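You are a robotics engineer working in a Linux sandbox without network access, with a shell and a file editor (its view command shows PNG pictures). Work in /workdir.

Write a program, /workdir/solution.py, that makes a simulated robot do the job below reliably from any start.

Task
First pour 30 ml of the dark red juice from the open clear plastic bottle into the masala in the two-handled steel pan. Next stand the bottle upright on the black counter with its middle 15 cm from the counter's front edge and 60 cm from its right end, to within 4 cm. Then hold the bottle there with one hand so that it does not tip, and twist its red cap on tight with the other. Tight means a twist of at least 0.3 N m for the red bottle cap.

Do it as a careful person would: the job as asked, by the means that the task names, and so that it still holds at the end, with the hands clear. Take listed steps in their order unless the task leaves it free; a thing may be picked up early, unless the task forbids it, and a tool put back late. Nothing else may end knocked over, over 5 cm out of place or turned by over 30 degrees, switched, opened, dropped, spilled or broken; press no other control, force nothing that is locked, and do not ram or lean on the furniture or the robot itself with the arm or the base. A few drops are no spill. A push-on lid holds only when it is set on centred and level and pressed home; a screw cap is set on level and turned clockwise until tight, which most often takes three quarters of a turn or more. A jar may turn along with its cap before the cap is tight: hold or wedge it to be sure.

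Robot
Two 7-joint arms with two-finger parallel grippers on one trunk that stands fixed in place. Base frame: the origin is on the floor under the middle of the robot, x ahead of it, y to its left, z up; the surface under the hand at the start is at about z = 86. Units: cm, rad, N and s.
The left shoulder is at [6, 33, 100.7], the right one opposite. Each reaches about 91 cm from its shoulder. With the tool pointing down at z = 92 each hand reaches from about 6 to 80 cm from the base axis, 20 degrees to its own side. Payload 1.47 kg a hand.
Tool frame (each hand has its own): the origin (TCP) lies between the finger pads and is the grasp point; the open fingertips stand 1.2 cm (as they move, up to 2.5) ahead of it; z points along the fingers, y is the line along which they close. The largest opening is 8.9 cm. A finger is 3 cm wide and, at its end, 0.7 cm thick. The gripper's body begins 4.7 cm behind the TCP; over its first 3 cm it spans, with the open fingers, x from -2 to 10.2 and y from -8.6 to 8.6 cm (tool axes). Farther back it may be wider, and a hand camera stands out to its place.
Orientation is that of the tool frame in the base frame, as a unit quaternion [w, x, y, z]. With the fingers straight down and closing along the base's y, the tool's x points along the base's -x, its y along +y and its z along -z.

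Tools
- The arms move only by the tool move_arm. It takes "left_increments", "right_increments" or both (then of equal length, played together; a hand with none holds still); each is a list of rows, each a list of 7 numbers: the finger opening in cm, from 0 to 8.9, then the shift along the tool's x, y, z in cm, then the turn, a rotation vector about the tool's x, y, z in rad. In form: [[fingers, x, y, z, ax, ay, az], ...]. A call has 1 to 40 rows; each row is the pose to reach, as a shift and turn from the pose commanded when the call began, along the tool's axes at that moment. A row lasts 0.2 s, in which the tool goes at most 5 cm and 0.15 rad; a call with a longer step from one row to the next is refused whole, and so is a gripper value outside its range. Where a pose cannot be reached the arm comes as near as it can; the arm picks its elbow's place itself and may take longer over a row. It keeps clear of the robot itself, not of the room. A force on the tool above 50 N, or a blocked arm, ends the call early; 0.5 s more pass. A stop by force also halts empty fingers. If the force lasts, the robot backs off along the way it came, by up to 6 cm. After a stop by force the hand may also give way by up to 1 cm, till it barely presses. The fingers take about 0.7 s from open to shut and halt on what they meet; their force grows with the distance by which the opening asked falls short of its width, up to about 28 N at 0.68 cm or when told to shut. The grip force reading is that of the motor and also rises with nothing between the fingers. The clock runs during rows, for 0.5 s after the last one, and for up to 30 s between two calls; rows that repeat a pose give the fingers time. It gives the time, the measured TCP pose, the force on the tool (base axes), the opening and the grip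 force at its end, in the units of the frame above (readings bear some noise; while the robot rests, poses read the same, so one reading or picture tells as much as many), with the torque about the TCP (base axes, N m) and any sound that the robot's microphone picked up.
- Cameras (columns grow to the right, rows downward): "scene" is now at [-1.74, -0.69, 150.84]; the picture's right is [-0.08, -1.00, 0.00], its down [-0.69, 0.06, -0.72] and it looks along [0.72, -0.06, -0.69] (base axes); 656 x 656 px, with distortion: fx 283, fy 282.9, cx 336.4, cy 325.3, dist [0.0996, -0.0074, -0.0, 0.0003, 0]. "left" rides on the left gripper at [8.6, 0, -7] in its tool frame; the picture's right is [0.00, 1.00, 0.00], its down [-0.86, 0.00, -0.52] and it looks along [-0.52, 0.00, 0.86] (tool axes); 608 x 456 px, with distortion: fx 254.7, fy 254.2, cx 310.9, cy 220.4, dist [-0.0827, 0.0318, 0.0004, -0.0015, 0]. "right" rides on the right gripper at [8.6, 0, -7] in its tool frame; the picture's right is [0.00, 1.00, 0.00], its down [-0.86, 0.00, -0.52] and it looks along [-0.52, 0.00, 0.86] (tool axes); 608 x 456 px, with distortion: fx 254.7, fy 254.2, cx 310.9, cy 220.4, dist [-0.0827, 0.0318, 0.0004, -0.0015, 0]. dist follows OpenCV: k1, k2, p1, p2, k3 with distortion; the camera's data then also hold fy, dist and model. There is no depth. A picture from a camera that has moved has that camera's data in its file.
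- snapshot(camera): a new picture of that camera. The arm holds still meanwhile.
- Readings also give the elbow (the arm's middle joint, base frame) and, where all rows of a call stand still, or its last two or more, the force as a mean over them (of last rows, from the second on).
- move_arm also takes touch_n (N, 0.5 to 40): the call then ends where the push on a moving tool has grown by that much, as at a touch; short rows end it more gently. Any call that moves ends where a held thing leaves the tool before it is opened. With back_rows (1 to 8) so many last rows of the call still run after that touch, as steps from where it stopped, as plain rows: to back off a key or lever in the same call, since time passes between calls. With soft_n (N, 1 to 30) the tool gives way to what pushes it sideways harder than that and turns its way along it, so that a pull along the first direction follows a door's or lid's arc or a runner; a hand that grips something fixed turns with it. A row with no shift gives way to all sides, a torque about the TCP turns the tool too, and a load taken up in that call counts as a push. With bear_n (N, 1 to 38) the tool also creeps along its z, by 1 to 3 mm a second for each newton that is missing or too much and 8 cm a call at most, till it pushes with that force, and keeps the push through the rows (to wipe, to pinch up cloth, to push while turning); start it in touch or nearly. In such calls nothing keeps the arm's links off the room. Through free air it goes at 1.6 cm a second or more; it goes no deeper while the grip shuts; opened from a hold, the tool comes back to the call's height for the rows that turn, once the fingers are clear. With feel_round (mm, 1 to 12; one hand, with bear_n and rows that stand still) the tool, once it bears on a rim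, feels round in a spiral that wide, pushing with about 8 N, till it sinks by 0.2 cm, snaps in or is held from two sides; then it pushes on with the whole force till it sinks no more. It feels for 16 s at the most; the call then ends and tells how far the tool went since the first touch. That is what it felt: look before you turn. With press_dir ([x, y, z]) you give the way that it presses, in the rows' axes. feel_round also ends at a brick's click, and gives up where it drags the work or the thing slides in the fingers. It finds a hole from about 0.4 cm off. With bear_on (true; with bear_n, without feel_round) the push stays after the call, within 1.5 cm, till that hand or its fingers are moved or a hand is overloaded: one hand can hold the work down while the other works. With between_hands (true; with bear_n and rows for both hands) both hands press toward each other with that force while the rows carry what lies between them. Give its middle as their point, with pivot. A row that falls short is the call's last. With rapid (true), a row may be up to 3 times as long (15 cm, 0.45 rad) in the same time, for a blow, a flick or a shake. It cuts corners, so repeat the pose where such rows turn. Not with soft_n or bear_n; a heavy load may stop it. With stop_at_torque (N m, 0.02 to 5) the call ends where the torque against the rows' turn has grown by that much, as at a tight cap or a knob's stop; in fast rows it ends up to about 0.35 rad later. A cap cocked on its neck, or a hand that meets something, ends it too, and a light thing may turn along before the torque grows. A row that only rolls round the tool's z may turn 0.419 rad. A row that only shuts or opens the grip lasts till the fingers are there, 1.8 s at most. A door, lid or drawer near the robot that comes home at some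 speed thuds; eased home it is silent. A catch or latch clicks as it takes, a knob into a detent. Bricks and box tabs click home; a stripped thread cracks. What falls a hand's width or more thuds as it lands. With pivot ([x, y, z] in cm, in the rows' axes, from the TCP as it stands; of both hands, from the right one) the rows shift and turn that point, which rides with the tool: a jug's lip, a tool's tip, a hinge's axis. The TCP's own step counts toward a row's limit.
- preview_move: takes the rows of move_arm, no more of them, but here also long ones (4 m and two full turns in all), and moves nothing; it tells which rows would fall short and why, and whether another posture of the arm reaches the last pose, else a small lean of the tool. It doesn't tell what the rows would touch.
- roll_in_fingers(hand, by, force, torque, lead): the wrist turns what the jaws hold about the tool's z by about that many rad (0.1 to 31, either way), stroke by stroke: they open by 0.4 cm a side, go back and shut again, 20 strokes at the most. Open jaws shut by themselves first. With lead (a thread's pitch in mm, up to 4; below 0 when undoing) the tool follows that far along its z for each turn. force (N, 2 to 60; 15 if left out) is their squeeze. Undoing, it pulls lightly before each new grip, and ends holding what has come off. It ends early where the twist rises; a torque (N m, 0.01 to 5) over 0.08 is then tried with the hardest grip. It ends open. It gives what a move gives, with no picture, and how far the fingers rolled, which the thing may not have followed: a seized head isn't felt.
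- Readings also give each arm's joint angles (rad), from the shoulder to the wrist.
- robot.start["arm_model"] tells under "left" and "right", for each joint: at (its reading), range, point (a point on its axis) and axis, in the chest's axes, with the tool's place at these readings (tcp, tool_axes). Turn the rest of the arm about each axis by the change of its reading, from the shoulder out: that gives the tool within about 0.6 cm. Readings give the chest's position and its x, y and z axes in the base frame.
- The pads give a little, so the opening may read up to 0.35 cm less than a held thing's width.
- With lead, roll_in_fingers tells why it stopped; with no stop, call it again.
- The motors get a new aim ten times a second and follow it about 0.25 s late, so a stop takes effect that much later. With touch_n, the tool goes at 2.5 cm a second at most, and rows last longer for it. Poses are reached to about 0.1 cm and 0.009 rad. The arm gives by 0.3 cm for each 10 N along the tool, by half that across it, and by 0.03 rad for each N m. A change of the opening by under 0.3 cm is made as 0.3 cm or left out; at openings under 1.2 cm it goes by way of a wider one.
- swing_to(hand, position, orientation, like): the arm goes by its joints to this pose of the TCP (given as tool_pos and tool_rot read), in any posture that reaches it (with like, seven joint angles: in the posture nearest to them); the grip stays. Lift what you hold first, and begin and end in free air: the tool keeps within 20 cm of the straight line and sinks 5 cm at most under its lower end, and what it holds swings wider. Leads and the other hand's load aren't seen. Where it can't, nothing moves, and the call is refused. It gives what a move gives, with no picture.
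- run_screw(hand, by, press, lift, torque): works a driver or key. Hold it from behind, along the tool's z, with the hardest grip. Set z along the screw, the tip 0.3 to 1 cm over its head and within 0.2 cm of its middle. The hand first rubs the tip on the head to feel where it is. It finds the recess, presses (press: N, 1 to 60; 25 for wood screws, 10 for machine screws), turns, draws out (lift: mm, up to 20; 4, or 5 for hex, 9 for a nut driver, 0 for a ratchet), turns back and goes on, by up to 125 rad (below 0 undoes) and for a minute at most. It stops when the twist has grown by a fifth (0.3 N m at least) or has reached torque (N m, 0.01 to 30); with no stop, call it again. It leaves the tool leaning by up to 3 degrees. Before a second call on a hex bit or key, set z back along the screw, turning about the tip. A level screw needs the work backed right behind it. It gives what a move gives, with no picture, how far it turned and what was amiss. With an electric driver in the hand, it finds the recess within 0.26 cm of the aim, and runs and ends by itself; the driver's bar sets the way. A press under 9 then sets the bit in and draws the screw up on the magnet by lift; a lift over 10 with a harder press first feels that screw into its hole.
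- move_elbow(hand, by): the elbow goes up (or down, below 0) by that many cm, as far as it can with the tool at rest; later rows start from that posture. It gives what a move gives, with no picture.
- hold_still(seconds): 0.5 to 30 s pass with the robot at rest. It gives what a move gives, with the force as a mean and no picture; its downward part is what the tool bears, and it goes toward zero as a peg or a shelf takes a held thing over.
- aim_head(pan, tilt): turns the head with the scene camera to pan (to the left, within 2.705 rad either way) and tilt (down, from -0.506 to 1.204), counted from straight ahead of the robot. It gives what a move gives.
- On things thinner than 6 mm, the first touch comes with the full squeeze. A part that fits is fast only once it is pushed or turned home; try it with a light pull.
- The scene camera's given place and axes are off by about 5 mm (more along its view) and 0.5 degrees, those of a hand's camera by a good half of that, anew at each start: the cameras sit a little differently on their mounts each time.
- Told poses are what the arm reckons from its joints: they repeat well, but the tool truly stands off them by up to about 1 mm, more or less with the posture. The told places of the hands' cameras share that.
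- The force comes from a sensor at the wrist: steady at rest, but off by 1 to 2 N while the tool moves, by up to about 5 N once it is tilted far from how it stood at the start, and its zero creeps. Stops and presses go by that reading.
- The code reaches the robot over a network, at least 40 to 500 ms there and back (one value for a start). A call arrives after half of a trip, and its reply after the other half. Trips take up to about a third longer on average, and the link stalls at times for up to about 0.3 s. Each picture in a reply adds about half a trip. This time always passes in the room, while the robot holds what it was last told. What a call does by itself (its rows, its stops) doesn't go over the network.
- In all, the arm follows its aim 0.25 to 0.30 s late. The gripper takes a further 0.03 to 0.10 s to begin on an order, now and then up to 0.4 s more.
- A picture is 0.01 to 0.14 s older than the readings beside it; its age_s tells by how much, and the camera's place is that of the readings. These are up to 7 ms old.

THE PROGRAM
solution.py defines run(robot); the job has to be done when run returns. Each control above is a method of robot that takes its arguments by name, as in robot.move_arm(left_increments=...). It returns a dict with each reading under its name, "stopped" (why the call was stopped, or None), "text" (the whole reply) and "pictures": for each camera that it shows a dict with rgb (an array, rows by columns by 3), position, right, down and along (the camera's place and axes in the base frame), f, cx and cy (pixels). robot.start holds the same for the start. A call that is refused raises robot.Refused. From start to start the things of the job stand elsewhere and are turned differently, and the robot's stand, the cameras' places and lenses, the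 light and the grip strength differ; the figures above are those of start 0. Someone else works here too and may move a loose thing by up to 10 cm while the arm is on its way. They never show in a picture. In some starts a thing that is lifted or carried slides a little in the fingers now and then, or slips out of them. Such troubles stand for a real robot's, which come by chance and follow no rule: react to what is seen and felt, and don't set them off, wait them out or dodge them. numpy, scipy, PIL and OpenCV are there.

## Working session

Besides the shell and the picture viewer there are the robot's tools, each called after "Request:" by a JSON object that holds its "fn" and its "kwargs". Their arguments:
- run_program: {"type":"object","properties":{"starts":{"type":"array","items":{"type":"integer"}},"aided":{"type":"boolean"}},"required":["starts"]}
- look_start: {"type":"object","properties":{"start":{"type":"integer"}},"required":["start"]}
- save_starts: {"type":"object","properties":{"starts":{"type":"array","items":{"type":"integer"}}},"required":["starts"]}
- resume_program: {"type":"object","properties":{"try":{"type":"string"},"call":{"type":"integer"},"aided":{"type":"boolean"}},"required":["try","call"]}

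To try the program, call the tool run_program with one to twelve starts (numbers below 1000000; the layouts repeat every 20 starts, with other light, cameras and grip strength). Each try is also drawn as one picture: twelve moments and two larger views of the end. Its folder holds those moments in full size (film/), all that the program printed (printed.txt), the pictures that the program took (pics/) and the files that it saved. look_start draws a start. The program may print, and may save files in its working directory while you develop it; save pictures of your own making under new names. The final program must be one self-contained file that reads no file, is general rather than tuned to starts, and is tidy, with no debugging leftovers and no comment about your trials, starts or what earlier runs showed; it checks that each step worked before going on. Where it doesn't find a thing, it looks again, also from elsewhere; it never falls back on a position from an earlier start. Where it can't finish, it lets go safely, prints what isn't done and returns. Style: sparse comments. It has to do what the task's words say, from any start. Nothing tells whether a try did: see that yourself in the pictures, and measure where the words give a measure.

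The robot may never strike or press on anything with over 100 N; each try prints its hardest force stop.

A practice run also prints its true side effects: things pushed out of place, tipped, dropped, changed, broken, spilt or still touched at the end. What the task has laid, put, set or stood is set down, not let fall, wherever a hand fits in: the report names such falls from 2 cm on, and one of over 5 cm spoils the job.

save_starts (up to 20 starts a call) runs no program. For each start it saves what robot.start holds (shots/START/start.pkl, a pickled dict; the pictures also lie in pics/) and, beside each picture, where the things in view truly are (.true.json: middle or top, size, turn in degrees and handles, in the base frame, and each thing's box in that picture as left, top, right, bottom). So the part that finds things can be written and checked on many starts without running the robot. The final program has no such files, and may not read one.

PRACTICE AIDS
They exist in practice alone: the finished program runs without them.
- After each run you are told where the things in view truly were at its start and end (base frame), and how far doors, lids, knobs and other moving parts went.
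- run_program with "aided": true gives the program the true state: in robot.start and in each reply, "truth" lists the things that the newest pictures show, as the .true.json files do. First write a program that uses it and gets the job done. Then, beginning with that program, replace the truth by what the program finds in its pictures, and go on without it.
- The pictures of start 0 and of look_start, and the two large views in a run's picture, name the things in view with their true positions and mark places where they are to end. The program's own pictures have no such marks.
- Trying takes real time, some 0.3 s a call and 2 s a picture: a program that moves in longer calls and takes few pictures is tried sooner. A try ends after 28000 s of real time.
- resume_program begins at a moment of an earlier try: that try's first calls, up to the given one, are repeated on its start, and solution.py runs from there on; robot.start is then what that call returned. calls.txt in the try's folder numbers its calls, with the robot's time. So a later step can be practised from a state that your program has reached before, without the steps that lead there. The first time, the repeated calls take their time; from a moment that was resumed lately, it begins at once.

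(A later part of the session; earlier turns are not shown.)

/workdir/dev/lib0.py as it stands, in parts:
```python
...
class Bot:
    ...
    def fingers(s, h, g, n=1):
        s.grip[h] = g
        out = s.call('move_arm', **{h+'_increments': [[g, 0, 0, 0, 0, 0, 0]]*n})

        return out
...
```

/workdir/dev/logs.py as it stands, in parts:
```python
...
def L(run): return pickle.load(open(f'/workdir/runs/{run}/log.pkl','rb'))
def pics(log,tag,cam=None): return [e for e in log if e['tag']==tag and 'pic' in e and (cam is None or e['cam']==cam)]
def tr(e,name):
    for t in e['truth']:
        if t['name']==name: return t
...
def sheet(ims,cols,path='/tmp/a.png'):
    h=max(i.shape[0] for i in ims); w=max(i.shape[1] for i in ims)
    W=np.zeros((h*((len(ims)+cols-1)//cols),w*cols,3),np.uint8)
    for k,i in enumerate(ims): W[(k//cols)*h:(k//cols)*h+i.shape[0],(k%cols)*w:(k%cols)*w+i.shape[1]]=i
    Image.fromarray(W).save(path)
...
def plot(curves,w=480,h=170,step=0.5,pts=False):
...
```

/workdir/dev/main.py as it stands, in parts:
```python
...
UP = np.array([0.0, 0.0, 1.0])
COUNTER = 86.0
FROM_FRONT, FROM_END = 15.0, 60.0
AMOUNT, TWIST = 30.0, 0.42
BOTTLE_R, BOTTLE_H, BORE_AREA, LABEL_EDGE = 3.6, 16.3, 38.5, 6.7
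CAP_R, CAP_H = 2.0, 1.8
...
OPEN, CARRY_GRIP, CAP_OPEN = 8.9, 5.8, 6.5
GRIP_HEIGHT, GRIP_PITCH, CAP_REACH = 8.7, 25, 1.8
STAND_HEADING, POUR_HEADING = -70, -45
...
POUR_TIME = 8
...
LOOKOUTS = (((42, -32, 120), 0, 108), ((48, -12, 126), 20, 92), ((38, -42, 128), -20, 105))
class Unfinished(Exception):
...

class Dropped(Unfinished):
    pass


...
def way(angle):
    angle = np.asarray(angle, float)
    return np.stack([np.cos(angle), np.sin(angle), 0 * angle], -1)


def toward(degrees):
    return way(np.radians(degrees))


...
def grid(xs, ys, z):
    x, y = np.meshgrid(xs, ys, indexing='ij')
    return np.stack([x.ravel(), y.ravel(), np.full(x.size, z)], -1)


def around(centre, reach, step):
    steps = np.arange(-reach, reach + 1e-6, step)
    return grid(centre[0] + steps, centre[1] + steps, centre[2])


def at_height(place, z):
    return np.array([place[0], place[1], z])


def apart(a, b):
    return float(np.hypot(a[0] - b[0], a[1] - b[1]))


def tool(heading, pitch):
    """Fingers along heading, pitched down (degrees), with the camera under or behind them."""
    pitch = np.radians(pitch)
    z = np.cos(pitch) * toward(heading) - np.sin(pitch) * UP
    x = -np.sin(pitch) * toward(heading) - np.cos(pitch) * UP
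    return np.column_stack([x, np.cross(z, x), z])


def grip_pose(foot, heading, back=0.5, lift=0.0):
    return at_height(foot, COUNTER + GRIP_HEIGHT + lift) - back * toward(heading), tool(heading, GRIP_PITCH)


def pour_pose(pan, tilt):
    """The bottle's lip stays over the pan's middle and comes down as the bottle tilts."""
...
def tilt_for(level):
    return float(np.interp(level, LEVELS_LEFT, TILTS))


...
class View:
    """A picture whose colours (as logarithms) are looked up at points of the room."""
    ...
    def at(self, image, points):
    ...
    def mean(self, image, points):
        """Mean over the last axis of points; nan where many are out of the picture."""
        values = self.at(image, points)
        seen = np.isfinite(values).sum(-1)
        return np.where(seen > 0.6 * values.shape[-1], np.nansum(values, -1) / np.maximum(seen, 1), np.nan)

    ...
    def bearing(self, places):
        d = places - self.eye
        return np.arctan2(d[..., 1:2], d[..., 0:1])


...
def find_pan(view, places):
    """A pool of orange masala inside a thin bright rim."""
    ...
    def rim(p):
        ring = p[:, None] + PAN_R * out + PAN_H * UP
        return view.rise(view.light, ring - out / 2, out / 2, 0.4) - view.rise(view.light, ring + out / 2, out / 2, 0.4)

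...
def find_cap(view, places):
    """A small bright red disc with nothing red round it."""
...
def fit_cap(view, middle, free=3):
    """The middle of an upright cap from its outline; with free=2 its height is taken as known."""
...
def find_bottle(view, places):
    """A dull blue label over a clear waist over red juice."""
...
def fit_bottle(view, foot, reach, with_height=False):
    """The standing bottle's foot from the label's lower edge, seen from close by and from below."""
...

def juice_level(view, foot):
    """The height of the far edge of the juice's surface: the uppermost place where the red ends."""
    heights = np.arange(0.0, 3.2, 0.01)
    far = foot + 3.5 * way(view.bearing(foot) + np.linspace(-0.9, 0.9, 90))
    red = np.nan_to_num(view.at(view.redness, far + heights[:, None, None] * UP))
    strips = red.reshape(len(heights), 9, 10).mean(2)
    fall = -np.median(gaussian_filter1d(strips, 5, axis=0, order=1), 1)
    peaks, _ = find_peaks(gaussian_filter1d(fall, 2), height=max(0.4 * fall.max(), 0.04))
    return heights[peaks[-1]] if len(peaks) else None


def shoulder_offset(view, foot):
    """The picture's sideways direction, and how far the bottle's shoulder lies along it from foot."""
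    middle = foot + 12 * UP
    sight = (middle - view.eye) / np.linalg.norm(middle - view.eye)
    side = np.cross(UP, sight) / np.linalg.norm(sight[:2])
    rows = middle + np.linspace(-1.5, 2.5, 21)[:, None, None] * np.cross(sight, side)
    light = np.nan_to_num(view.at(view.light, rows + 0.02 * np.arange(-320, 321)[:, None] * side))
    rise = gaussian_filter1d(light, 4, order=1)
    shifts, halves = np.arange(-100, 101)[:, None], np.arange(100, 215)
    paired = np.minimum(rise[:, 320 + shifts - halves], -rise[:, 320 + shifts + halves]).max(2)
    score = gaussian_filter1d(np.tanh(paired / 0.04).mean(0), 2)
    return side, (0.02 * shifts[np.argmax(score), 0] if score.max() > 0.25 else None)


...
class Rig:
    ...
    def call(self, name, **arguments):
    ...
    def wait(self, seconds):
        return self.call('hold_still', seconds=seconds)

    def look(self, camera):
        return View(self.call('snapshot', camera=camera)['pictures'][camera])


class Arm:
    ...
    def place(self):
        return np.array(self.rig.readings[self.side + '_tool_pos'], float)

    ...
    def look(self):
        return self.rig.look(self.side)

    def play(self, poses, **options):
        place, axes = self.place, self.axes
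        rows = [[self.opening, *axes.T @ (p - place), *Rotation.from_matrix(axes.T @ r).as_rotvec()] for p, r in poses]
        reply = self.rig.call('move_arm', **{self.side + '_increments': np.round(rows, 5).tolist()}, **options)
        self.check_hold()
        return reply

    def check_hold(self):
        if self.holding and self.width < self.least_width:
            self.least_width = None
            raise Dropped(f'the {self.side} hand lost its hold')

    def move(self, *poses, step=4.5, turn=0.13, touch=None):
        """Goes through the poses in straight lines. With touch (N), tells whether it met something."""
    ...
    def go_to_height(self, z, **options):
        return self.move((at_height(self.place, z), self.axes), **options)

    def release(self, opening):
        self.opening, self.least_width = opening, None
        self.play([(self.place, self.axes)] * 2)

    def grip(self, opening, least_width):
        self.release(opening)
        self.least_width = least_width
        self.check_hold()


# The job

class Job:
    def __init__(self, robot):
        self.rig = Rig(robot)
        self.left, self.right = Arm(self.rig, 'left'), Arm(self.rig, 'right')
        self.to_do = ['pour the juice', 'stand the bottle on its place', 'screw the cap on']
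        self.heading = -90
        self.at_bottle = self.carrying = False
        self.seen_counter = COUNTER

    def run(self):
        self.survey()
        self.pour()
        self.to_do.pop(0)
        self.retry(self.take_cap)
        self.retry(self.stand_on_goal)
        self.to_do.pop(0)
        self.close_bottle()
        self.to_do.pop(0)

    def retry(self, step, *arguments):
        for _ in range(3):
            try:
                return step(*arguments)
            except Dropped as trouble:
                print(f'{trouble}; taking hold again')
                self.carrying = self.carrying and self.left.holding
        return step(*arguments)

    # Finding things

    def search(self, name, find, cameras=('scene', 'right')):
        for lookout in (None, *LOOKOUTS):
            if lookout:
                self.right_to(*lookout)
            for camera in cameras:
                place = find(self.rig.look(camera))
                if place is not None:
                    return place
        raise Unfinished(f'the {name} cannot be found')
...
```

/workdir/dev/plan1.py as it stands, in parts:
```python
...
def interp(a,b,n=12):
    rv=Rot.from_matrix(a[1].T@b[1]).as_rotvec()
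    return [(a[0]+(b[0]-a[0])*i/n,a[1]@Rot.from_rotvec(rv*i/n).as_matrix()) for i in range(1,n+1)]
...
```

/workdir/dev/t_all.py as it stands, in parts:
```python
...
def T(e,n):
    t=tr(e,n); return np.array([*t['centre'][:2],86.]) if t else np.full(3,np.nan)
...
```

View /workdir/runs/008_start8/film.png

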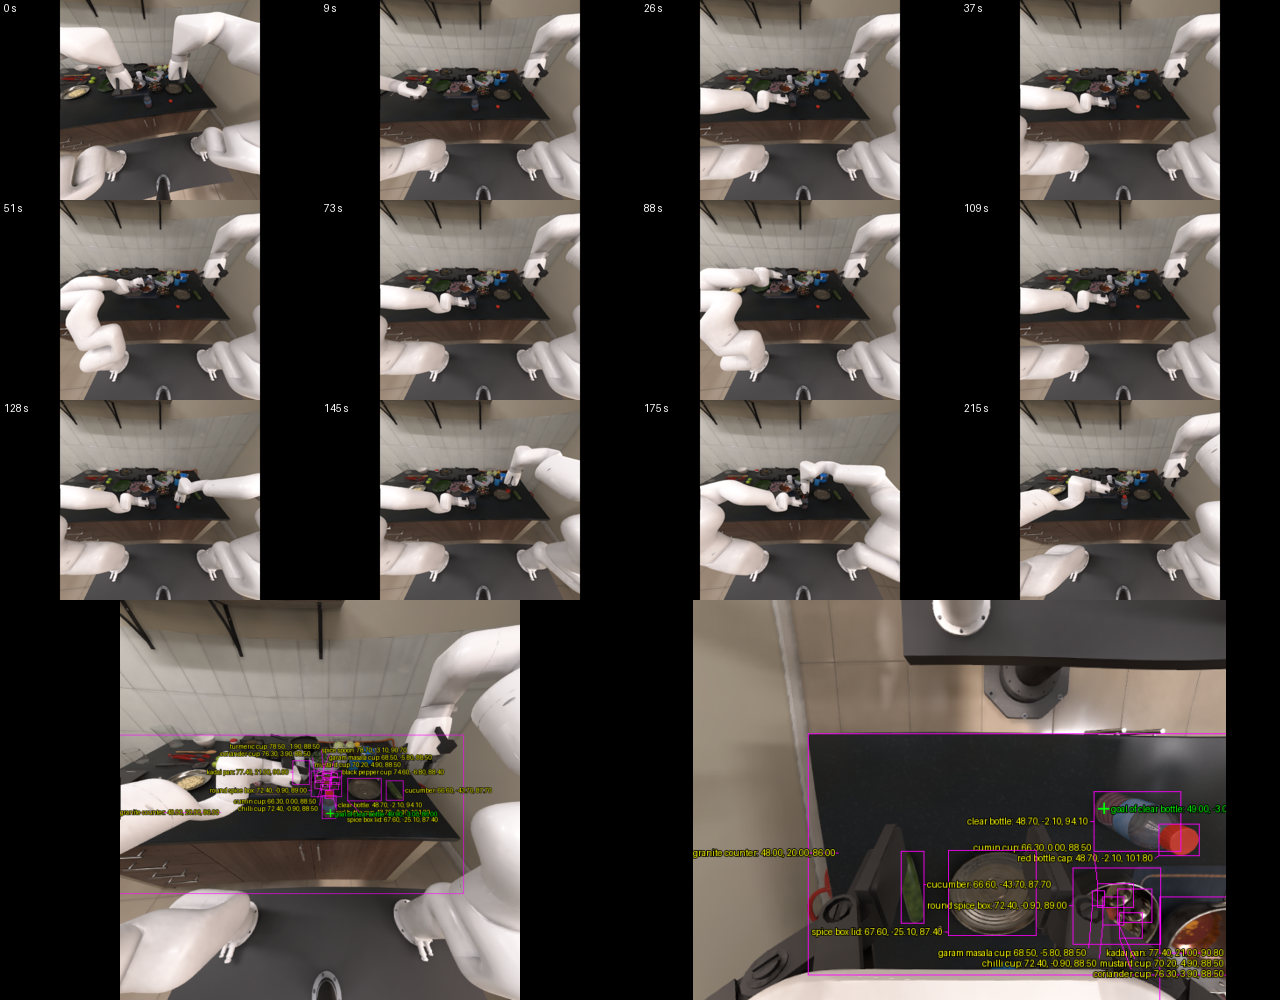

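```bash
cd /workdir/dev; cat > /tmp/v1.py <<'E'
import sys; sys.path.insert(0,'/workdir/dev')
from logs import *; from main import *
ims=[]
for r,k in (('007_start10',1),('007_start18',3),('007_start5',2)):
    log=L(r); e=pics(log,'level')[0]; t=np.array([*tr(e,'clear bottle')['centre'][:2],86.]); Z=fit_bottle(View(e['pic']),t,2.1,True)[2]
    e=pics(log,'level')[k]; view=View(e['pic']); t=np.array([*tr(e,'clear bottle')['centre'][:2],Z]); foot=fit_bottle(view,t,2.1)
    heights = np.arange(0.0, 3.2, 0.01)
    far = foot + 3.5 * way(view.bearing(foot) + np.linspace(-0.9, 0.9, 90))
    red = np.nan_to_num(view.at(view.redness, far + heights[:, None, None] * UP)); strips = red.reshape(len(heights), 9, 10).mean(2)
    ims.append(plot([(heights,strips[:,i]) for i in range(9)],w=450,h=260))
sheet(ims,3)
E
python /tmp/v1.py
```

```text
(no output)
```

View /tmp/a.png

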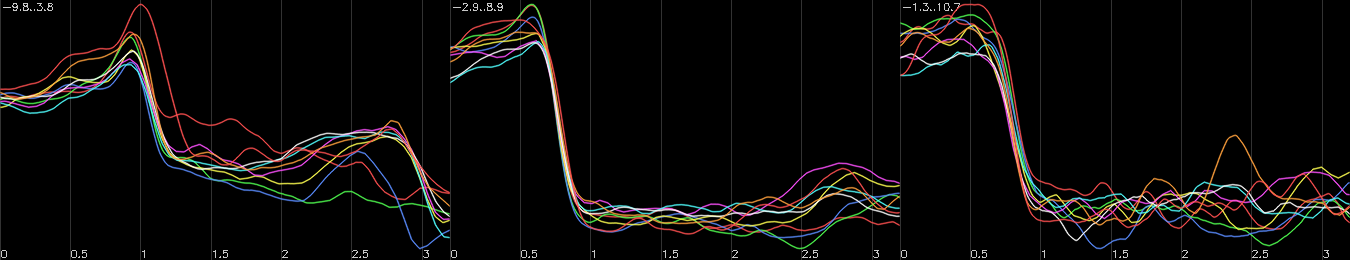

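```bash
cd /workdir/dev; python - <<'E'
s=open('main.py').read()
s=s.replace("""    red = np.nan_to_num(view.at(view.redness, far + heights[:, None, None] * UP))
""","""    cast = np.nanmedian(view.at(view.r - view.g, far + np.linspace(3.5, 6, 20)[:, None, None] * UP))
    red = np.nan_to_num(view.at(np.exp(view.r - cast) - np.exp(view.g), far + heights[:, None, None] * UP))
""")
open('main.py','w').write(s)
E
python t_all.py 2>&1 | grep -v Warn | cut -d']' -f2 | tail -5
cat > show.py <<'E'
import sys
from logs import *; from main import *
np.set_printoptions(suppress=True,precision=2,linewidth=200)
def axes(q): return Rotation.from_quat([*q[1:],q[0]]).as_matrix()
def tilt(e): return np.degrees(np.arccos((axes(e['left_tool_rot'])@tool(POUR_HEADING,GRIP_PITCH).T@UP)[2]))
if __name__=='__main__':
  log=L(sys.argv[1]); pat=sys.argv[2] if len(sys.argv)>2 else ''
  import re
  for i,e in enumerate(log):
    if not re.search(pat,e['tag']): continue
    if 'time' in e and 'left_tool_pos' in e:
        print(i,e['time'],e['tag'][-40:],e['name'][:4],'L',e['left_tool_pos'],round(tilt(e),2),e['left_gripper_width'],e['left_gripper_force'],'R',e['right_tool_pos'],e['right_gripper_width'],(e.get('stopped') or '')[:50])
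    else:
        b=tr(e,'clear bottle') if 'truth' in e else None; c=tr(e,'red bottle cap') if 'truth' in e else None
        print(i,'   ',e['tag'][-40:],e.get('cam'),b and (b['centre'],b['tilt']),c and (c['centre'],c['tilt']))
E
for s in 3 8 11; do python show.py 008_start$s pour_once | awk '{ if ($9+0>85) printf "%s ", $9 } END {print ""}'; done; python show.py 008_start8 'close_bottle|neck|seat'
```

```text
 near fit -0.29 0.15 [1.64 1.11 0.68 0.62 0.46
 near fit 0.06 0.08 [1.41 1.04 0.79 0.78 0.42
 near fit -0.1 -0.0 [1.53 1.   0.94 0.88 0.62
 near fit -0.57 -0.46 [1.47 2.99 0.67 0.67 2.98
 near fit 0.11 0.23 [1.72 1.13 0.88 0.77 0.56
91.06 98.48 100.83 100.83 91.29 99.67 101.49 101.49 
90.18 98.19 100.08 100.02 90.39 98.19 100.63 100.63 
90.77 99.07 101.04 101.04 91.92 100.06 101.66 101.6 
95     close_bottle/grasp_bottle left ([48.5, -2.0, 94.1], 0) ([48.9, -23.0, 109.2], 0)
96 161.1 close_bottle/grasp_bottle/move move L [48.55, -1.93, 94.62] 0.35 8.83 0.0 R [48.86, -22.94, 111.9] 3.92 
98 164.8 close_bottle/find_neck/move move L [48.6, -1.98, 94.71] 0.33 5.92 19.7 R [48.88, -2.75, 108.92] 3.92 
99     close_bottle/find_neck right ([48.7, -2.2, 94.1], 0) ([48.9, -2.7, 106.2], 0)
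100 166.0 close_bottle/find_neck/move move L [48.6, -1.98, 94.71] 0.26 5.92 19.8 R [48.7, -2.15, 109.03] 3.92 
101     close_bottle/find_neck right ([48.7, -2.2, 94.1], 0) ([48.7, -2.1, 106.3], 0)
102 169.7 close_bottle/find_neck/move move L [48.6, -1.96, 94.72] 0.22 5.92 19.5 R [48.67, -2.06, 108.99] 3.92 
103     close_bottle/find_neck right ([48.7, -2.2, 94.1], 0) ([48.7, -2.1, 106.3], 0)
104     close_bottle/seat_cap right ([48.7, -2.2, 94.1], 0) ([48.7, -2.1, 106.3], 0)
105 171.3 close_bottle/seat_cap/move move L [48.58, -1.96, 94.72] 0.22 5.92 19.8 R [48.54, -2.26, 106.98] 3.92 
106 172.2 close_bottle/seat_cap/move move L [48.59, -1.96, 94.72] 0.26 5.92 19.7 R [48.56, -2.2, 106.5] 3.92 
107 175.2 close_bottle/seat_cap/move move L [48.52, -2.02, 94.72] 0.22 5.92 19.7 R [48.62, -2.2, 104.83] 3.92 stopped in row 11 (right hand): the force on the t
108 202.8 un_module_as_main/_run_code/close_bottle roll L [48.53, -2.02, 94.71] 0.33 5.92 18.8 R [48.56, -2.11, 104.57] 5.84 the twist at the wrist rose to the torque asked fo
```

```bash
cd /workdir/dev; python - <<'E'
s=open('main.py').read()
a=s.index('def juice_level'); b=s.index('def shoulder_offset')
s=s[:a]+'''def juice_level(view, foot):
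    """The height of the far edge of the juice's surface: the edge that best parts red from not red."""
    heights = np.arange(0.0, 3.2, 0.01)
    far = foot + 3.5 * way(view.bearing(foot) + np.linspace(-0.9, 0.9, 90))
    cast = np.nanmedian(view.at(view.r - view.g, far + np.linspace(3.5, 6, 20)[:, None, None] * UP))
    red = np.nan_to_num(view.at(np.exp(view.r - cast) - np.exp(view.g), far + heights[:, None, None] * UP))
    strips = red.reshape(len(heights), 9, 10).mean(2)
    profile = np.median(strips, 1)
    fall = -gaussian_filter1d(np.median(gaussian_filter1d(strips, 5, axis=0, order=1), 1), 2)
    edges, _ = find_peaks(fall, height=max(0.4 * fall.max(), 0.04))
    return heights[max(edges, key=lambda i: np.sum(profile[:i] - profile.mean()))] if len(edges) else None


'''+s[b:]
open('main.py','w').write(s)
E
python t_all.py 2>&1 | grep -v Warn | cut -d']' -f2 
python show.py 008_start3 'close_bottle|neck|seat' | cut -c1-200; sed -n '100,108p' ../runs/008_start3/calls.txt | cut -c1-150
cat > e6.py <<'E'


def run(robot):
    job = Job(robot); arm = job.right; job.heading = -70
    arm.opening, job.left.opening = 0, 0
    def truth():
        t = {x['name']: x for x in robot.snapshot(camera='right')['truth']}
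        return np.array(t['red bottle cap']['centre']), t['red bottle cap']['tilt'], np.array(t['clear bottle']['centre']), t['clear bottle']['tilt']
    axes = tool(-70, 90)
    def attempt(off, feel=False):
        c, ct, b, bt = truth(); shift = at_height(b - c, 0) + off + at_height(arm.place, 0)
        arm.move((shift + 106 * UP, axes)); arm.move((shift + 105.6 * UP, axes))
        c, ct, b, bt = truth(); real = (c - b)[:2]
        arm.move((shift + 103 * UP, axes), step=0.2, touch=4)
        c, ct, b, bt = truth()
        print('off', np.round(real, 2), 'z', arm.place[2], 'cap', c[2], ct, 'left', np.round((c - b)[:2], 2), bt, job.rig.readings['right_ft_force'])
        if feel:
            r = job.rig.call('move_arm', right_increments=[[0, 0, 0, 0, 0, 0, 0]] * 2, bear_n=8, feel_round=6)
            c, ct, b, bt = truth()
            print('  FEEL', r['text'].split('head pan')[1][20:], r['time'], arm.place[2], 'cap', c[2], ct, np.round((c - b)[:2], 2), bt, b)
        arm.go_to_height(107, step=0.8)
    for d in (0.15, 0.25, 0.35, 0.5):
        for a in (20, -70):
            attempt(d * toward(a), feel=False)
    attempt(0.4 * toward(200), feel=True)
    attempt(0.55 * toward(110), feel=True)
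E
cat main.py e6.py > ../solution.py
```

```text
 near fit 0.11 -0.03 [1.55 1.4  1.29 1.27
 near fit -0.43 -0.44 [1.46 1.42 1.12 1.03
 near fit -0.17 -0.16 [1.57 1.55 1.41 1.31
 near fit 0.03 -0.08 [1.59 1.52 1.25 1.09
 near fit -0.07 -0.03 [1.69 1.69 1.61 1.57
 near fit 0.11 0.4 [1.49 1.5  1.41 1.25
 near fit -0.29 0.15 [1.64 1.11 0.68 0.62 0.46
 near fit 0.06 0.08 [1.41 1.04 0.79 0.78 0.42
 near fit -0.1 -0.0 [1.53 1.   0.94 0.88 0.62
 near fit -0.57 -0.46 [1.47 1.04 0.67 0.67 0.6 
 near fit 0.11 0.23 [1.72 1.13 0.88 0.77 0.56
97     close_bottle/grasp_bottle left ([39.5, -8.7, 94.1], 0) ([39.2, -28.5, 110.3], 0)
98 160.5 close_bottle/grasp_bottle/move move L [39.27, -7.57, 94.65] 0.12 8.89 0.2 R [39.17, -28.47, 112.0] 3.91 
100 164.1 close_bottle/find_neck/move move L [39.3, -7.55, 94.72] 0.26 5.93 20.1 R [39.62, -8.38, 108.95] 3.91 
101     close_bottle/find_neck right ([39.7, -8.8, 94.1], 0) ([39.6, -8.4, 107.2], 1)
102 165.2 close_bottle/find_neck/move move L [39.3, -7.55, 94.72] 0.26 5.93 20.2 R [39.67, -8.81, 109.07] 3.91 
103     close_bottle/find_neck right ([39.7, -8.8, 94.1], 0) ([39.7, -8.8, 107.3], 1)
104 168.8 close_bottle/find_neck/move move L [39.31, -7.55, 94.72] 0.26 5.93 19.8 R [39.79, -8.85, 108.98] 3.91 
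105     close_bottle/find_neck right ([39.7, -8.8, 94.1], 0) ([39.8, -8.9, 107.3], 1)
106     close_bottle/seat_cap right ([39.7, -8.8, 94.1], 0) ([39.8, -8.9, 107.3], 1)
107 170.2 close_bottle/seat_cap/move move L [39.31, -7.56, 94.72] 0.26 5.93 19.8 R [39.7, -8.8, 105.97] 3.91 
108 171.1 close_bottle/seat_cap/move move L [39.31, -7.56, 94.72] 0.26 5.93 20.5 R [39.71, -8.69, 105.51] 3.91 
109 174.0 close_bottle/seat_cap/move move L [39.31, -7.53, 94.72] 0.11 5.93 20.2 R [39.69, -8.72, 103.88] 3.91 stopped in row 11 (right hand): the force on the t
110 202.1 un_module_as_main/_run_code/close_bottle roll L [39.32, -7.53, 94.71] 0.25 5.93 19.7 R [39.52, -8.67, 103.52] 5.85 the twist at the wrist rose to the torque asked fo
100 162.0 s move_arm
101 164.1 s move_arm
102 164.2 s snapshot
103 165.2 s move_arm
104 165.4 s snapshot
105 168.8 s move_arm
106 168.9 s snapshot
107 169.2 s snapshot
108 170.2 s move_arm
```

Request:
{"fn": "resume_program", "kwargs": {"try": "008_start3", "call": 107, "aided": true}}

```text
start 3: the program ran to its end; ended at 248 s after 74 calls; force stops 0; side effects: kokum bottle is still touched; kokum bottle/cap is still touched; picture: runs/009_start3/film.png
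truly, at the start (base frame, cm): clear bottle middle [45.0, 10.6, 94.1], turned 173.0 degrees; kadai pan middle [67.4, 16.0, 90.8], turned -90.0 degrees; granite counter top [38.0, 15.0, 86.0], turned -90.0 degrees; red bottle cap middle [38.0, -22.0, 86.9], turned -90.0 degrees
truly, at the end (base frame, cm): clear bottle middle [39.6, -8.8, 94.2], turned -175.0 degrees; kadai pan middle [67.4, 16.0, 90.8], turned -90.0 degrees; granite counter top [38.0, 15.0, 86.0], turned -90.0 degrees; red bottle cap middle [39.6, -8.8, 105.3], turned -44.0 degrees; cumin cup middle [56.3, -5.0, 88.5], turned -90.0 degrees; garam masala cup middle [58.5, -10.8, 88.5], turned -90.0 degrees; mustard cup middle [60.2, -0.1, 88.5], turned -90.0 degrees; chilli cup middle [62.4, -5.9, 88.5], turned -90.0 degrees; round spice box middle [62.4, -5.9, 89.0], turned -90.0 degrees; black pepper cup middle [64.6, -11.8, 88.4], turned -90.0 degrees; coriander cup middle [66.3, -1.1, 88.5], turned -90.0 degrees; spice spoon middle [68.7, -8.1, 90.7], turned -110.0 degrees; spice box lid middle [57.6, -30.1, 87.4], turned -90.0 degrees; turmeric cup middle [68.5, -6.9, 88.5], turned -90.0 degrees; tomato middle [79.3, -7.1, 89.0]
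off [0.2 0.1] z 104.94 cap 103.2 1 left [0.2 0.2] 0 [-0.3, -0.5, 0.8]
off [ 0.  -0.1] z 103.9 cap 102.2 1 left [-0.1 -0.1] 0 [0.4, 0.0, 0.6]
off [0.3 0.1] z 104.93 cap 103.2 1 left [0.2 0.2] 0 [-0.1, -0.3, 0.8]
off [ 0.2 -0.2] z 104.94 cap 103.2 1 left [ 0.2 -0.2] 0 [-0.5, -0.7, 0.7]
off [0.3 0.2] z 104.93 cap 103.2 0 left [0.3 0.2] 0 [-0.2, -0.6, 0.7]
off [ 0.1 -0.4] z 104.88 cap 103.2 1 left [ 0.1 -0.3] 0 [-0.2, -0.2, 0.7]
off [0.5 0.2] z 104.93 cap 103.2 1 left [0.4 0.2] 0 [-0.1, -0.4, 0.6]
off [ 0.1 -0.3] z 104.89 cap 103.2 1 left [ 0.2 -0.3] 0 [-0.5, -0.5, 0.8]
off [-0.4 -0.1] z 104.93 cap 103.2 0 left [-0.3 -0.1] 0 [-0.4, -0.1, 0.7]
  FEEL 99]
stopped in row 2 (right hand): it sank and bears again, or is held from two sides; the commanded pose is now the measured one 227.1 103.88 cap 102.2 0 [ 0.1 -0.1] 0 [39.6 -8.8 94.2]
off [-0.1  0.5] z 104.94 cap 103.2 1 left [-0.1  0.5] 0 [-0.2, -0.3, 0.6]
  FEEL 99]
stopped in row 2 (right hand): it sank and bears again, or is held from two sides; the commanded pose is now the measured one 246.2 103.89 cap 102.2 0 [0. 0.] 0 [39.6 -8.8 94.2]
```

```bash
cd /workdir/dev; python - <<'E'
s=open('main.py').read()
a=s.index('# The job')
s=s[:a]+'''# The job

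class Job:
    def __init__(self, robot):
        self.rig = Rig(robot)
        self.left, self.right = Arm(self.rig, 'left'), Arm(self.rig, 'right')
        self.to_do = ['pour the juice', 'stand the bottle on its place', 'screw the cap on']
        self.heading = -90
        self.at_bottle = self.bottle_lifted = False
        self.counter_as_seen = None

    def run(self):
        self.survey()
        self.pour()
        self.to_do.pop(0)
        self.retry(self.stand_and_close)
        self.to_do.clear()

    def retry(self, step):
        for _ in range(4):
            try:
                return step()
            except Setback as setback:
                print(f'Once more, as {setback}.')
        return step()

    # Finding things

    def search(self, name, find, cameras=('scene', 'right')):
        for lookout in (None, *LOOKOUTS):
            if lookout:
                self.right_to(*lookout)
            for camera in cameras:
                place = find(self.rig.look(camera))
                if place is not None:
                    return place
        raise Unfinished(f'the {name} cannot be found')

    def search_pan(self):
        return self.search('pan', lambda view: find_pan(view, self.on_counter(62, 1.5)))

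    def search_bottle(self):
        return self.search('bottle', lambda view: find_bottle(view, self.on_counter(42, 1.0)), ['scene', 'left', 'right'])

    def search_cap(self):
        return self.search('cap', lambda view: find_cap(view, self.on_counter(45, 0.7)))

    def on_counter(self, depth, step):
        places = grid(np.arange(1, depth, step), np.arange(1, 115, step), 0)
        return self.corner + places[:, :1] * self.inward + places[:, 1:2] * self.leftward

    def right_to(self, place, heading, pitch):
        arm = self.right
        arm.move((at_height(arm.place, max(arm.place[2], CLEAR)), arm.axes), (np.array(place, float), tool(heading, pitch)))

    def swing_left_aside(self):
        x, y, z, w = Rotation.from_matrix(tool(-90, GRIP_PITCH)).as_quat().tolist()
        self.rig.call('swing_to', hand='left', position=[38, 36, CLEAR], orientation=[w, x, y, z],
                      like=[0, -0.29, 0.07, 2.69, 1.0, 1.4, 0.8])

    def survey(self):
        self.right_to(*LOOKOUTS[0])
        self.swing_left_aside()
        self.rig.call('aim_head', pan=0.0, tilt=0.8)
        x, y, turn = self.search("counter's corner", find_counter, ['right'])
        self.corner, self.inward, self.leftward = np.array([x, y, COUNTER]), way(turn), way(turn + np.pi / 2)
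        self.goal = self.corner + FROM_FRONT * self.inward + FROM_END * self.leftward
        self.gauge_spot = self.goal + 13 * self.leftward
        self.pan = self.search_pan()
        self.bottle = self.search_bottle()

    # The bottle

    def bottle_in_jaws(self, view):
        """The foot of the bottle, if it stands between the open fingers."""
        expected = at_height(self.left.place + 1.1 * toward(self.heading), self.counter_as_seen or COUNTER)
        foot = fit_bottle(view, expected, 2.1, with_height=self.counter_as_seen is None)
        if foot is not None and abs((foot - expected) @ toward(self.heading + 90)) < 1.5:
            return foot
        return None

    def leave_bottle(self):
        arm = self.left
        if self.at_bottle:
            arm.move((arm.place - 9 * toward(self.heading), arm.axes), step=2.5)
            self.at_bottle = False
        arm.go_to_height(max(arm.place[2], CLEAR))

    def approach_bottle(self):
        """Closes in by stages, and begins anew if the bottle isn't where it was last seen."""
        arm = self.left
        for _ in range(6):
            self.leave_bottle()
            self.heading = np.interp(self.bottle[0], [36, 52], [-90, -55])
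            arm.move(grip_pose(self.bottle, self.heading, 26, CLEAR - COUNTER - GRIP_HEIGHT))
            for back, lift in ((25, 14), (16, 2.3), (8, 0)):
                arm.move(grip_pose(self.bottle, self.heading, back, lift))
                view = arm.look()
                seen = find_bottle(view, around(self.bottle, 13, 1.0))
                if seen is None:
                    self.leave_bottle()
                    self.swing_left_aside()
                    self.bottle = self.search_bottle()
                    break
                shift, self.bottle = apart(seen, self.bottle), seen
                if shift > 3.5:
                    break
            else:
                foot, side = fit_bottle(view, self.bottle, 1.5, with_height=True), toward(self.heading + 90)
                if foot is not None and apart(foot, self.bottle) < 3:
                    self.bottle = self.bottle + side * ((foot - self.bottle) @ side)
                self.at_bottle = True
                arm.move(*[grip_pose(self.bottle, self.heading, back) for back in (6, 1.3)], step=2.0)
                foot = self.bottle_in_jaws(arm.look())
                if foot is not None:
                    return foot
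        raise Unfinished('the bottle cannot be reached')

    def let_bottle_go(self):
        if self.left.opening != OPEN:
            self.left.release(OPEN)
            self.bottle_lifted = False
            self.rig.wait(1)

    def grasp_bottle(self, opening):
        self.let_bottle_go()
        foot = self.bottle_in_jaws(self.left.look()) if self.at_bottle else None
        self.bottle = at_height(self.approach_bottle() if foot is None else foot, COUNTER)
        self.left.move(grip_pose(self.bottle, self.heading), step=1.0)
        self.left.grip(opening, max(opening + 0.12, 4.5))

    def lift_bottle(self, lift):
        if not (self.bottle_lifted and self.left.holding):
            self.grasp_bottle(CARRY_GRIP)
            self.bottle_lifted = True
            self.left.move(grip_pose(self.bottle, self.heading, lift=1.5), step=0.8)
            self.left.move(grip_pose(self.bottle, self.heading, lift=lift))

    def stand_bottle(self, foot, lift=8):
        """Carries the bottle over foot, lowers it till it stands, and opens the fingers round it."""
        self.lift_bottle(lift)
        arm, self.heading, self.bottle = self.left, STAND_HEADING, foot
        lift = min(arm.place[2] - COUNTER - GRIP_HEIGHT, 14)
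        arm.move(grip_pose(foot, self.heading, 1.0, lift), grip_pose(foot, self.heading, 1.0, min(lift, 4)))
        lowest = grip_pose(foot, self.heading, 1.0, -1.6)
        if not arm.move(lowest, step=0.4, touch=2.5):
            raise Unfinished('the bottle did not meet the counter')
        if arm.place[2] > COUNTER + GRIP_HEIGHT + 0.4:
            arm.move(lowest, step=0.3, touch=4)
        self.let_bottle_go()
        arm.move(grip_pose(foot, self.heading, 1.0), step=1.0)

    # Pouring

    def gauge(self):
        """Stands the bottle on the gauging spot and reads the level till two readings agree."""
        self.stand_bottle(self.gauge_spot)
        levels = []
        for _ in range(6):
            self.rig.wait(1.5)
            view = self.left.look()
            foot = self.bottle_in_jaws(view)
            if foot is not None and self.counter_as_seen is None:
                self.counter_as_seen = foot[2]
                foot = self.bottle_in_jaws(view)
            if foot is None:
                raise Setback('the bottle does not stand between the fingers')
            level = juice_level(view, foot)
            if level is not None:
                levels.append(level)
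            if len(levels) > 1 and abs(levels[-1] - levels[-2]) < 0.025:
                return np.mean(levels[-2:])
        if not levels:
            raise Unfinished('the level of the juice cannot be read')
        return np.median(levels)

    def tilt(self):
        upright = tool(POUR_HEADING, GRIP_PITCH).T @ UP
        return float(np.degrees(np.arccos(min((self.left.axes @ upright)[2], 1))))

    def bring_over_pan(self):
        self.lift_bottle(13)
        for _ in range(4):
            self.left.move(pour_pose(self.pan, 0))
            last, self.pan = self.pan, self.search_pan()
            if apart(last, self.pan) < 2:
                return
        raise Unfinished('the pan does not stay in place')

    def pour_at(self, tilt):
        """Holds the bottle over the pan at this tilt, and tells the tilt that it truly had."""
        arm = self.left
        self.retry(self.bring_over_pan)
        try:
            arm.move(*[pour_pose(self.pan, angle) for angle in np.linspace(0, tilt - 10, 6)[1:]])
            arm.move(pour_pose(self.pan, tilt - 1.2), turn=0.04)
            for _ in range(4):
                arm.move(pour_pose(self.pan, tilt))
                if abs(self.tilt() - tilt) < 0.15:
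                    break
            self.rig.wait(POUR_TIME)
            return self.tilt()
        finally:
            arm.move(*[pour_pose(self.pan, angle) for angle in np.linspace(self.tilt(), 0, 6)[1:]])

    def pour(self):
        """Pours a little short, reads the level, and tops up."""
        full = self.retry(self.gauge)
        wanted = full - AMOUNT / BORE_AREA
        tilt = tilt_for(wanted + 2 / BORE_AREA)
        for attempt in range(7):
            reached = self.pour_at(tilt)
            level = self.retry(self.gauge)
            poured = (full - level) * BORE_AREA
            print(f'{poured:.1f} ml poured (tilt {reached:.2f} for {tilt:.2f}, level {full:.2f} to {level:.2f})')
            if poured > AMOUNT - 1.5:
                return
            # A second pour at the same tilt brings a little more by itself.
            again = 0.3 if attempt == 0 else 0.0
            tilt = reached + min(tilt_for(wanted) - tilt_for(level), 5) - again
        raise Unfinished(f'only {poured:.0f} ml came out')

    # The cap

    def approach_cap(self):
        arm, axes = self.right, tool(-20, 90)
        arm.release(CAP_OPEN)
        for _ in range(6):
            cap = self.search_cap()
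            self.right_to(at_height(cap, CLEAR), -20, 90)
            for height in (16, 7):
                arm.move((cap + height * UP, axes))
                view = arm.look()
                seen = find_cap(view, around(cap, 12, 0.5))
                seen = None if seen is None else fit_cap(view, seen + CAP_H / 2 * UP, free=2)
                if seen is None or apart(seen, cap) > 3.5:
                    break
                cap = at_height(seen, COUNTER)
            else:
                arm.move((cap + 6 * UP, axes))
                if not arm.move((cap + (CAP_H / 2 + CAP_REACH) * UP, axes), step=0.5, touch=5):
                    return cap
            self.right_to(*LOOKOUTS[0])
        raise Unfinished('the cap cannot be reached')

    def take_cap(self):
        """Grips the cap twice, crosswise: then its place is known, and so is the camera's error."""
        arm = self.right
        self.cap_place = self.approach_cap()
        arm.grip(3.4, 3.6)
        first, across = arm.place + CAP_REACH * arm.axes[:, 2], arm.axes[:, 1]
        arm.release(5.6)
        arm.move((at_height(first, COUNTER + CAP_H / 2 + CAP_REACH), tool(-110, 90)))
        arm.grip(0, 3.4)
        middle = arm.place + CAP_REACH * arm.axes[:, 2]
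        middle = at_height(middle + across * ((first - middle) @ across), COUNTER + CAP_H / 2)
        seen = fit_cap(arm.look(), middle)
        if seen is None or np.linalg.norm(seen - middle) > 2:
            arm.release(CAP_OPEN)
            raise Setback('the cap is not well between the fingers')
        self.camera_error = arm.axes.T @ (seen - middle)
        arm.go_to_height(arm.place[2] + 1.5, step=0.8)
        arm.go_to_height(CLEAR - 4)
        arm.move((at_height(self.goal - 20 * self.leftward, CLEAR - 2), tool(-25, 90)))

    def put_cap_down(self):
        arm, away = self.right, self.cap_place - self.goal
        spot = self.goal + away * max(1, 16 / np.linalg.norm(away))
        self.right_to(at_height(spot, CLEAR), -20, 90)
        arm.go_to_height(COUNTER + 6)
        arm.go_to_height(COUNTER + 2, step=0.4, touch=3)
        arm.release(CAP_OPEN)
        self.right_to(*LOOKOUTS[0])

    def true_view(self):
        view = self.right.look()
        view.eye -= self.right.axes @ self.camera_error
        return view

    def see_cap(self):
        """The middle of the cap that is between the fingers."""
        arm = self.right
        return fit_cap(self.true_view(), arm.place + CAP_REACH * arm.axes[:, 2])

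    def find_neck(self):
        """Sights the held bottle from two sides, crosswise, with the cap over it."""
        foot = at_height(self.left.place + 1.0 * toward(self.heading), COUNTER)
        for heading in (self.heading + 90, self.heading):
            for _ in range(3):
                self.right.move((foot + (BOTTLE_H + 6.7) * UP, tool(heading, 90)))
                side, offset = shoulder_offset(self.true_view(), foot)
                if offset is not None:
                    foot = foot + offset * side
                    if abs(offset) < 0.3:
                        break
        return foot + BOTTLE_H * UP

    def seat_cap(self, neck):
        """Lowers the cap over the neck, feeling round if it meets the rim. Gives its middle once it sits."""
        arm, axes, on_rim = self.right, tool(self.heading, 90), neck + CAP_H / 2 * UP
        for _ in range(3):
            cap = self.see_cap()
            if cap is None:
                break
            over = on_rim - axes @ arm.axes.T @ (cap - arm.place)
            arm.move((over + 1.0 * UP, axes))
            arm.move((over + 0.6 * UP, axes))
            arm.move((over - 1.6 * UP, axes), step=0.2, touch=4)
            if arm.place[2] > over[2] - 0.7:
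                arm.play([(arm.place, arm.axes)] * 2, bear_n=8, feel_round=6)
            cap = self.see_cap()
            if cap is not None and cap[2] < on_rim[2] - 0.7 and apart(cap, neck) < 1:
                return cap
            arm.go_to_height(over[2] + 3, step=0.8)
        return None

    def twist_cap(self, cap):
        """Takes the seated cap squarely and turns it till it is tight. Tells whether it ran down the thread."""
        arm, turned = self.right, 0.0
        arm.release(5.2)
        arm.move((cap + CAP_REACH * UP, tool(self.heading, 90)), step=0.5)
        for _ in range(3):
            reply = self.rig.call('roll_in_fingers', hand='right', by=10, force=30, torque=TWIST, lead=3)
            turned += reply['fingers rolled']
            tight = 'rose to the torque' in (reply['stopped'] or '')
            if tight:
                break
        seen = self.see_cap()
        print(f'turned {turned:.2f}', tight, cap, seen)
        return tight and turned > np.pi

    def stand_and_close(self):
        """The cap is taken first, while the bottle is out of the right hand's way."""
        self.to_do = ['stand the bottle on its place', 'screw the cap on']
        if not self.right.holding:
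            if apart(self.bottle, self.gauge_spot) > 4:
                self.right_to(*LOOKOUTS[0])
                self.stand_bottle(self.gauge_spot, 4)
            self.take_cap()
        self.stand_bottle(self.goal, 4)
        self.grasp_bottle(0)
        if apart(self.bottle, self.goal) > 2:
            raise Setback('the bottle does not stand on its place')
        self.to_do.pop(0)
        self.right.check_hold()
        cap = self.seat_cap(self.find_neck())
        if cap is None:
            self.put_cap_down()
            raise Setback('the cap did not go over the neck')
        tight = self.twist_cap(cap)
        self.right.release(CAP_OPEN)
        self.right_to(at_height(cap, CLEAR + 2), -100, 90)
        if not tight:
            raise Unfinished('the cap did not come tight')

    # The end

    def clear_right(self):
        if self.right.holding:
            self.put_cap_down()
        self.right.release(CAP_OPEN)
        self.right_to(*LOOKOUTS[0])

    def clear_left(self):
        if self.bottle_lifted and self.left.holding:
            self.stand_bottle(self.gauge_spot)
        self.let_bottle_go()
        self.leave_bottle()

    def hands_clear(self):
        """Puts down what is still held and draws both hands back."""
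        for step in (self.clear_right, self.clear_left):
            try:
                step()
            except Unfinished as trouble:
                print(f'While drawing back: {trouble}.')


def run(robot):
    job = Job(robot)
    try:
        job.run()
    except Unfinished as trouble:
        print(f'Stopped, as {trouble}. Not done: {", ".join(job.to_do)}.')
    job.hands_clear()
'''
s=s.replace("class Dropped(Unfinished):\n    pass","class Setback(Unfinished):\n    \"\"\"A trouble after which the step can be tried again.\"\"\"").replace("raise Dropped(","raise Setback(")
s=s.replace("COUNTER = 86.0\n","COUNTER, CLEAR = 86.0, 114.0\n")
open('main.py','w').write(s)
E
python -c "import main"; python - <<'E'
import sys; sys.path.insert(0,'/workdir/dev')
from logs import *
log=L('008_start3')
for e in log[-8:]:
    if 'time' in e: print(e['tag'],e['right_joint angles'],e['right_tool_pos'])
print([ (e['tag'].split('/')[-2],e['cam']) for e in log if e['name']=='snapshot' and 'search' in e['tag']])
E
cat > e7.py <<'E'


def run(robot):
    job = Job(robot); arm = job.right; job.left.opening = 0
    def truth():
        t = {x['name']: x for x in robot.snapshot(camera='right')['truth']}
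        return t['red bottle cap']['yaw'], t['clear bottle']['yaw'], t['red bottle cap']['centre']
    print(truth(), robot.start['right_torque'])
    arm.grip(0, 3)
    for k in range(7):
        r = job.rig.call('move_arm', right_increments=[[0, 0, 0, 0, 0, 0, 0.025]] * 3)
        print(k, r['right_torque'], r['left_torque'], truth())
        if abs(r['right_torque'][2]) > 0.5: break
    arm.release(6)
    print(truth())
E
cat main.py e7.py > ../solution.py
```

```text
close_bottle/seat_cap/move [2.032, -0.621, -1.072, 1.984, -0.538, 1.499, -0.827] [39.71, -8.69, 105.51]
close_bottle/seat_cap/move [2.035, -0.635, -1.091, 2.026, -0.557, 1.466, -0.815] [39.69, -8.72, 103.88]
_run_module_as_main/_run_code/close_bottle [1.012, -0.234, -0.347, 2.075, -0.079, 1.288, 0.913] [39.52, -8.67, 103.52]
hands_clear/clear_right/release [1.012, -0.234, -0.347, 2.075, -0.079, 1.288, 0.913] [39.51, -8.67, 103.52]
clear_right/right_to/move [-2.0, -0.745, 1.141, 1.264, 0.565, 2.347, 2.477] [42.18, -31.96, 119.99]
hands_clear/clear_left/release [-1.998, -0.745, 1.141, 1.265, 0.565, 2.346, 2.475] [42.16, -31.99, 119.96]
clear_left/leave_bottle/move [-1.998, -0.745, 1.141, 1.265, 0.565, 2.346, 2.477] [42.17, -31.98, 119.96]
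leave_bottle/go_to_height/move [-1.998, -0.745, 1.141, 1.265, 0.565, 2.346, 2.475] [42.17, -31.99, 119.96]
[('survey', 'right'), ('search_pan', 'scene'), ('search_bottle', 'scene'), ('search_pan', 'scene'), ('search_pan', 'scene'), ('take_cap', 'scene')]
```

Request:
{"fn": "resume_program", "kwargs": {"try": "008_start3", "call": 111, "aided": true}}

```text
start 3: the program ran to its end; ended at 216 s after 18 calls; force stops 0; side effects: kokum bottle is still touched; picture: runs/010_start3/film.png
truly, at the start (base frame, cm): clear bottle middle [45.0, 10.6, 94.1], turned 173.0 degrees; kadai pan middle [67.4, 16.0, 90.8], turned -90.0 degrees; granite counter top [38.0, 15.0, 86.0], turned -90.0 degrees; red bottle cap middle [38.0, -22.0, 86.9], turned -90.0 degrees
truly, at the end (base frame, cm): clear bottle middle [39.7, -8.7, 94.2], turned -175.0 degrees; kadai pan middle [67.4, 16.0, 90.8], turned -90.0 degrees; granite counter top [38.0, 15.0, 86.0], turned -90.0 degrees; red bottle cap middle [39.7, -8.7, 101.8], turned -46.0 degrees; cumin cup middle [56.3, -5.0, 88.5], turned -90.0 degrees; mustard cup middle [60.2, -0.1, 88.5], turned -90.0 degrees; round spice box middle [62.4, -5.9, 89.0], turned -90.0 degrees; coriander cup middle [66.3, -1.1, 88.5], turned -90.0 degrees; spice spoon middle [68.7, -8.1, 90.7], turned -110.0 degrees; turmeric cup middle [68.5, -6.9, 88.5], turned -90.0 degrees; spice box lid middle [57.6, -30.1, 87.4], turned -90.0 degrees; tomato middle [79.3, -7.1, 89.0]
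(-46.0, -175.0, [39.7, -8.7, 101.8]) [0.02, -0.04, -0.01]
0 [0.01, 0.0, 0.23] [0.19, 0.18, -0.3] (-47.0, -176.0, [39.7, -8.7, 101.8])
1 [-0.02, -0.05, 0.48] [0.18, 0.21, -0.55] (-47.0, -176.0, [39.7, -8.7, 101.8])
2 [0.0, -0.1, 0.47] [0.16, 0.14, -0.54] (-47.0, -176.0, [39.7, -8.7, 101.8])
3 [0.01, -0.03, 0.41] [0.15, 0.17, -0.52] (-47.0, -176.0, [39.7, -8.7, 101.8])
4 [0.01, -0.01, 0.43] [0.14, 0.16, -0.53] (-47.0, -176.0, [39.7, -8.7, 101.8])
5 [0.05, -0.01, 0.45] [0.21, 0.14, -0.53] (-47.0, -176.0, [39.7, -8.8, 101.8])
6 [0.02, -0.04, 0.53] [0.18, 0.17, -0.65] (-48.0, -176.0, [39.7, -8.8, 101.8])
(-46.0, -175.0, [39.7, -8.7, 101.8])
```

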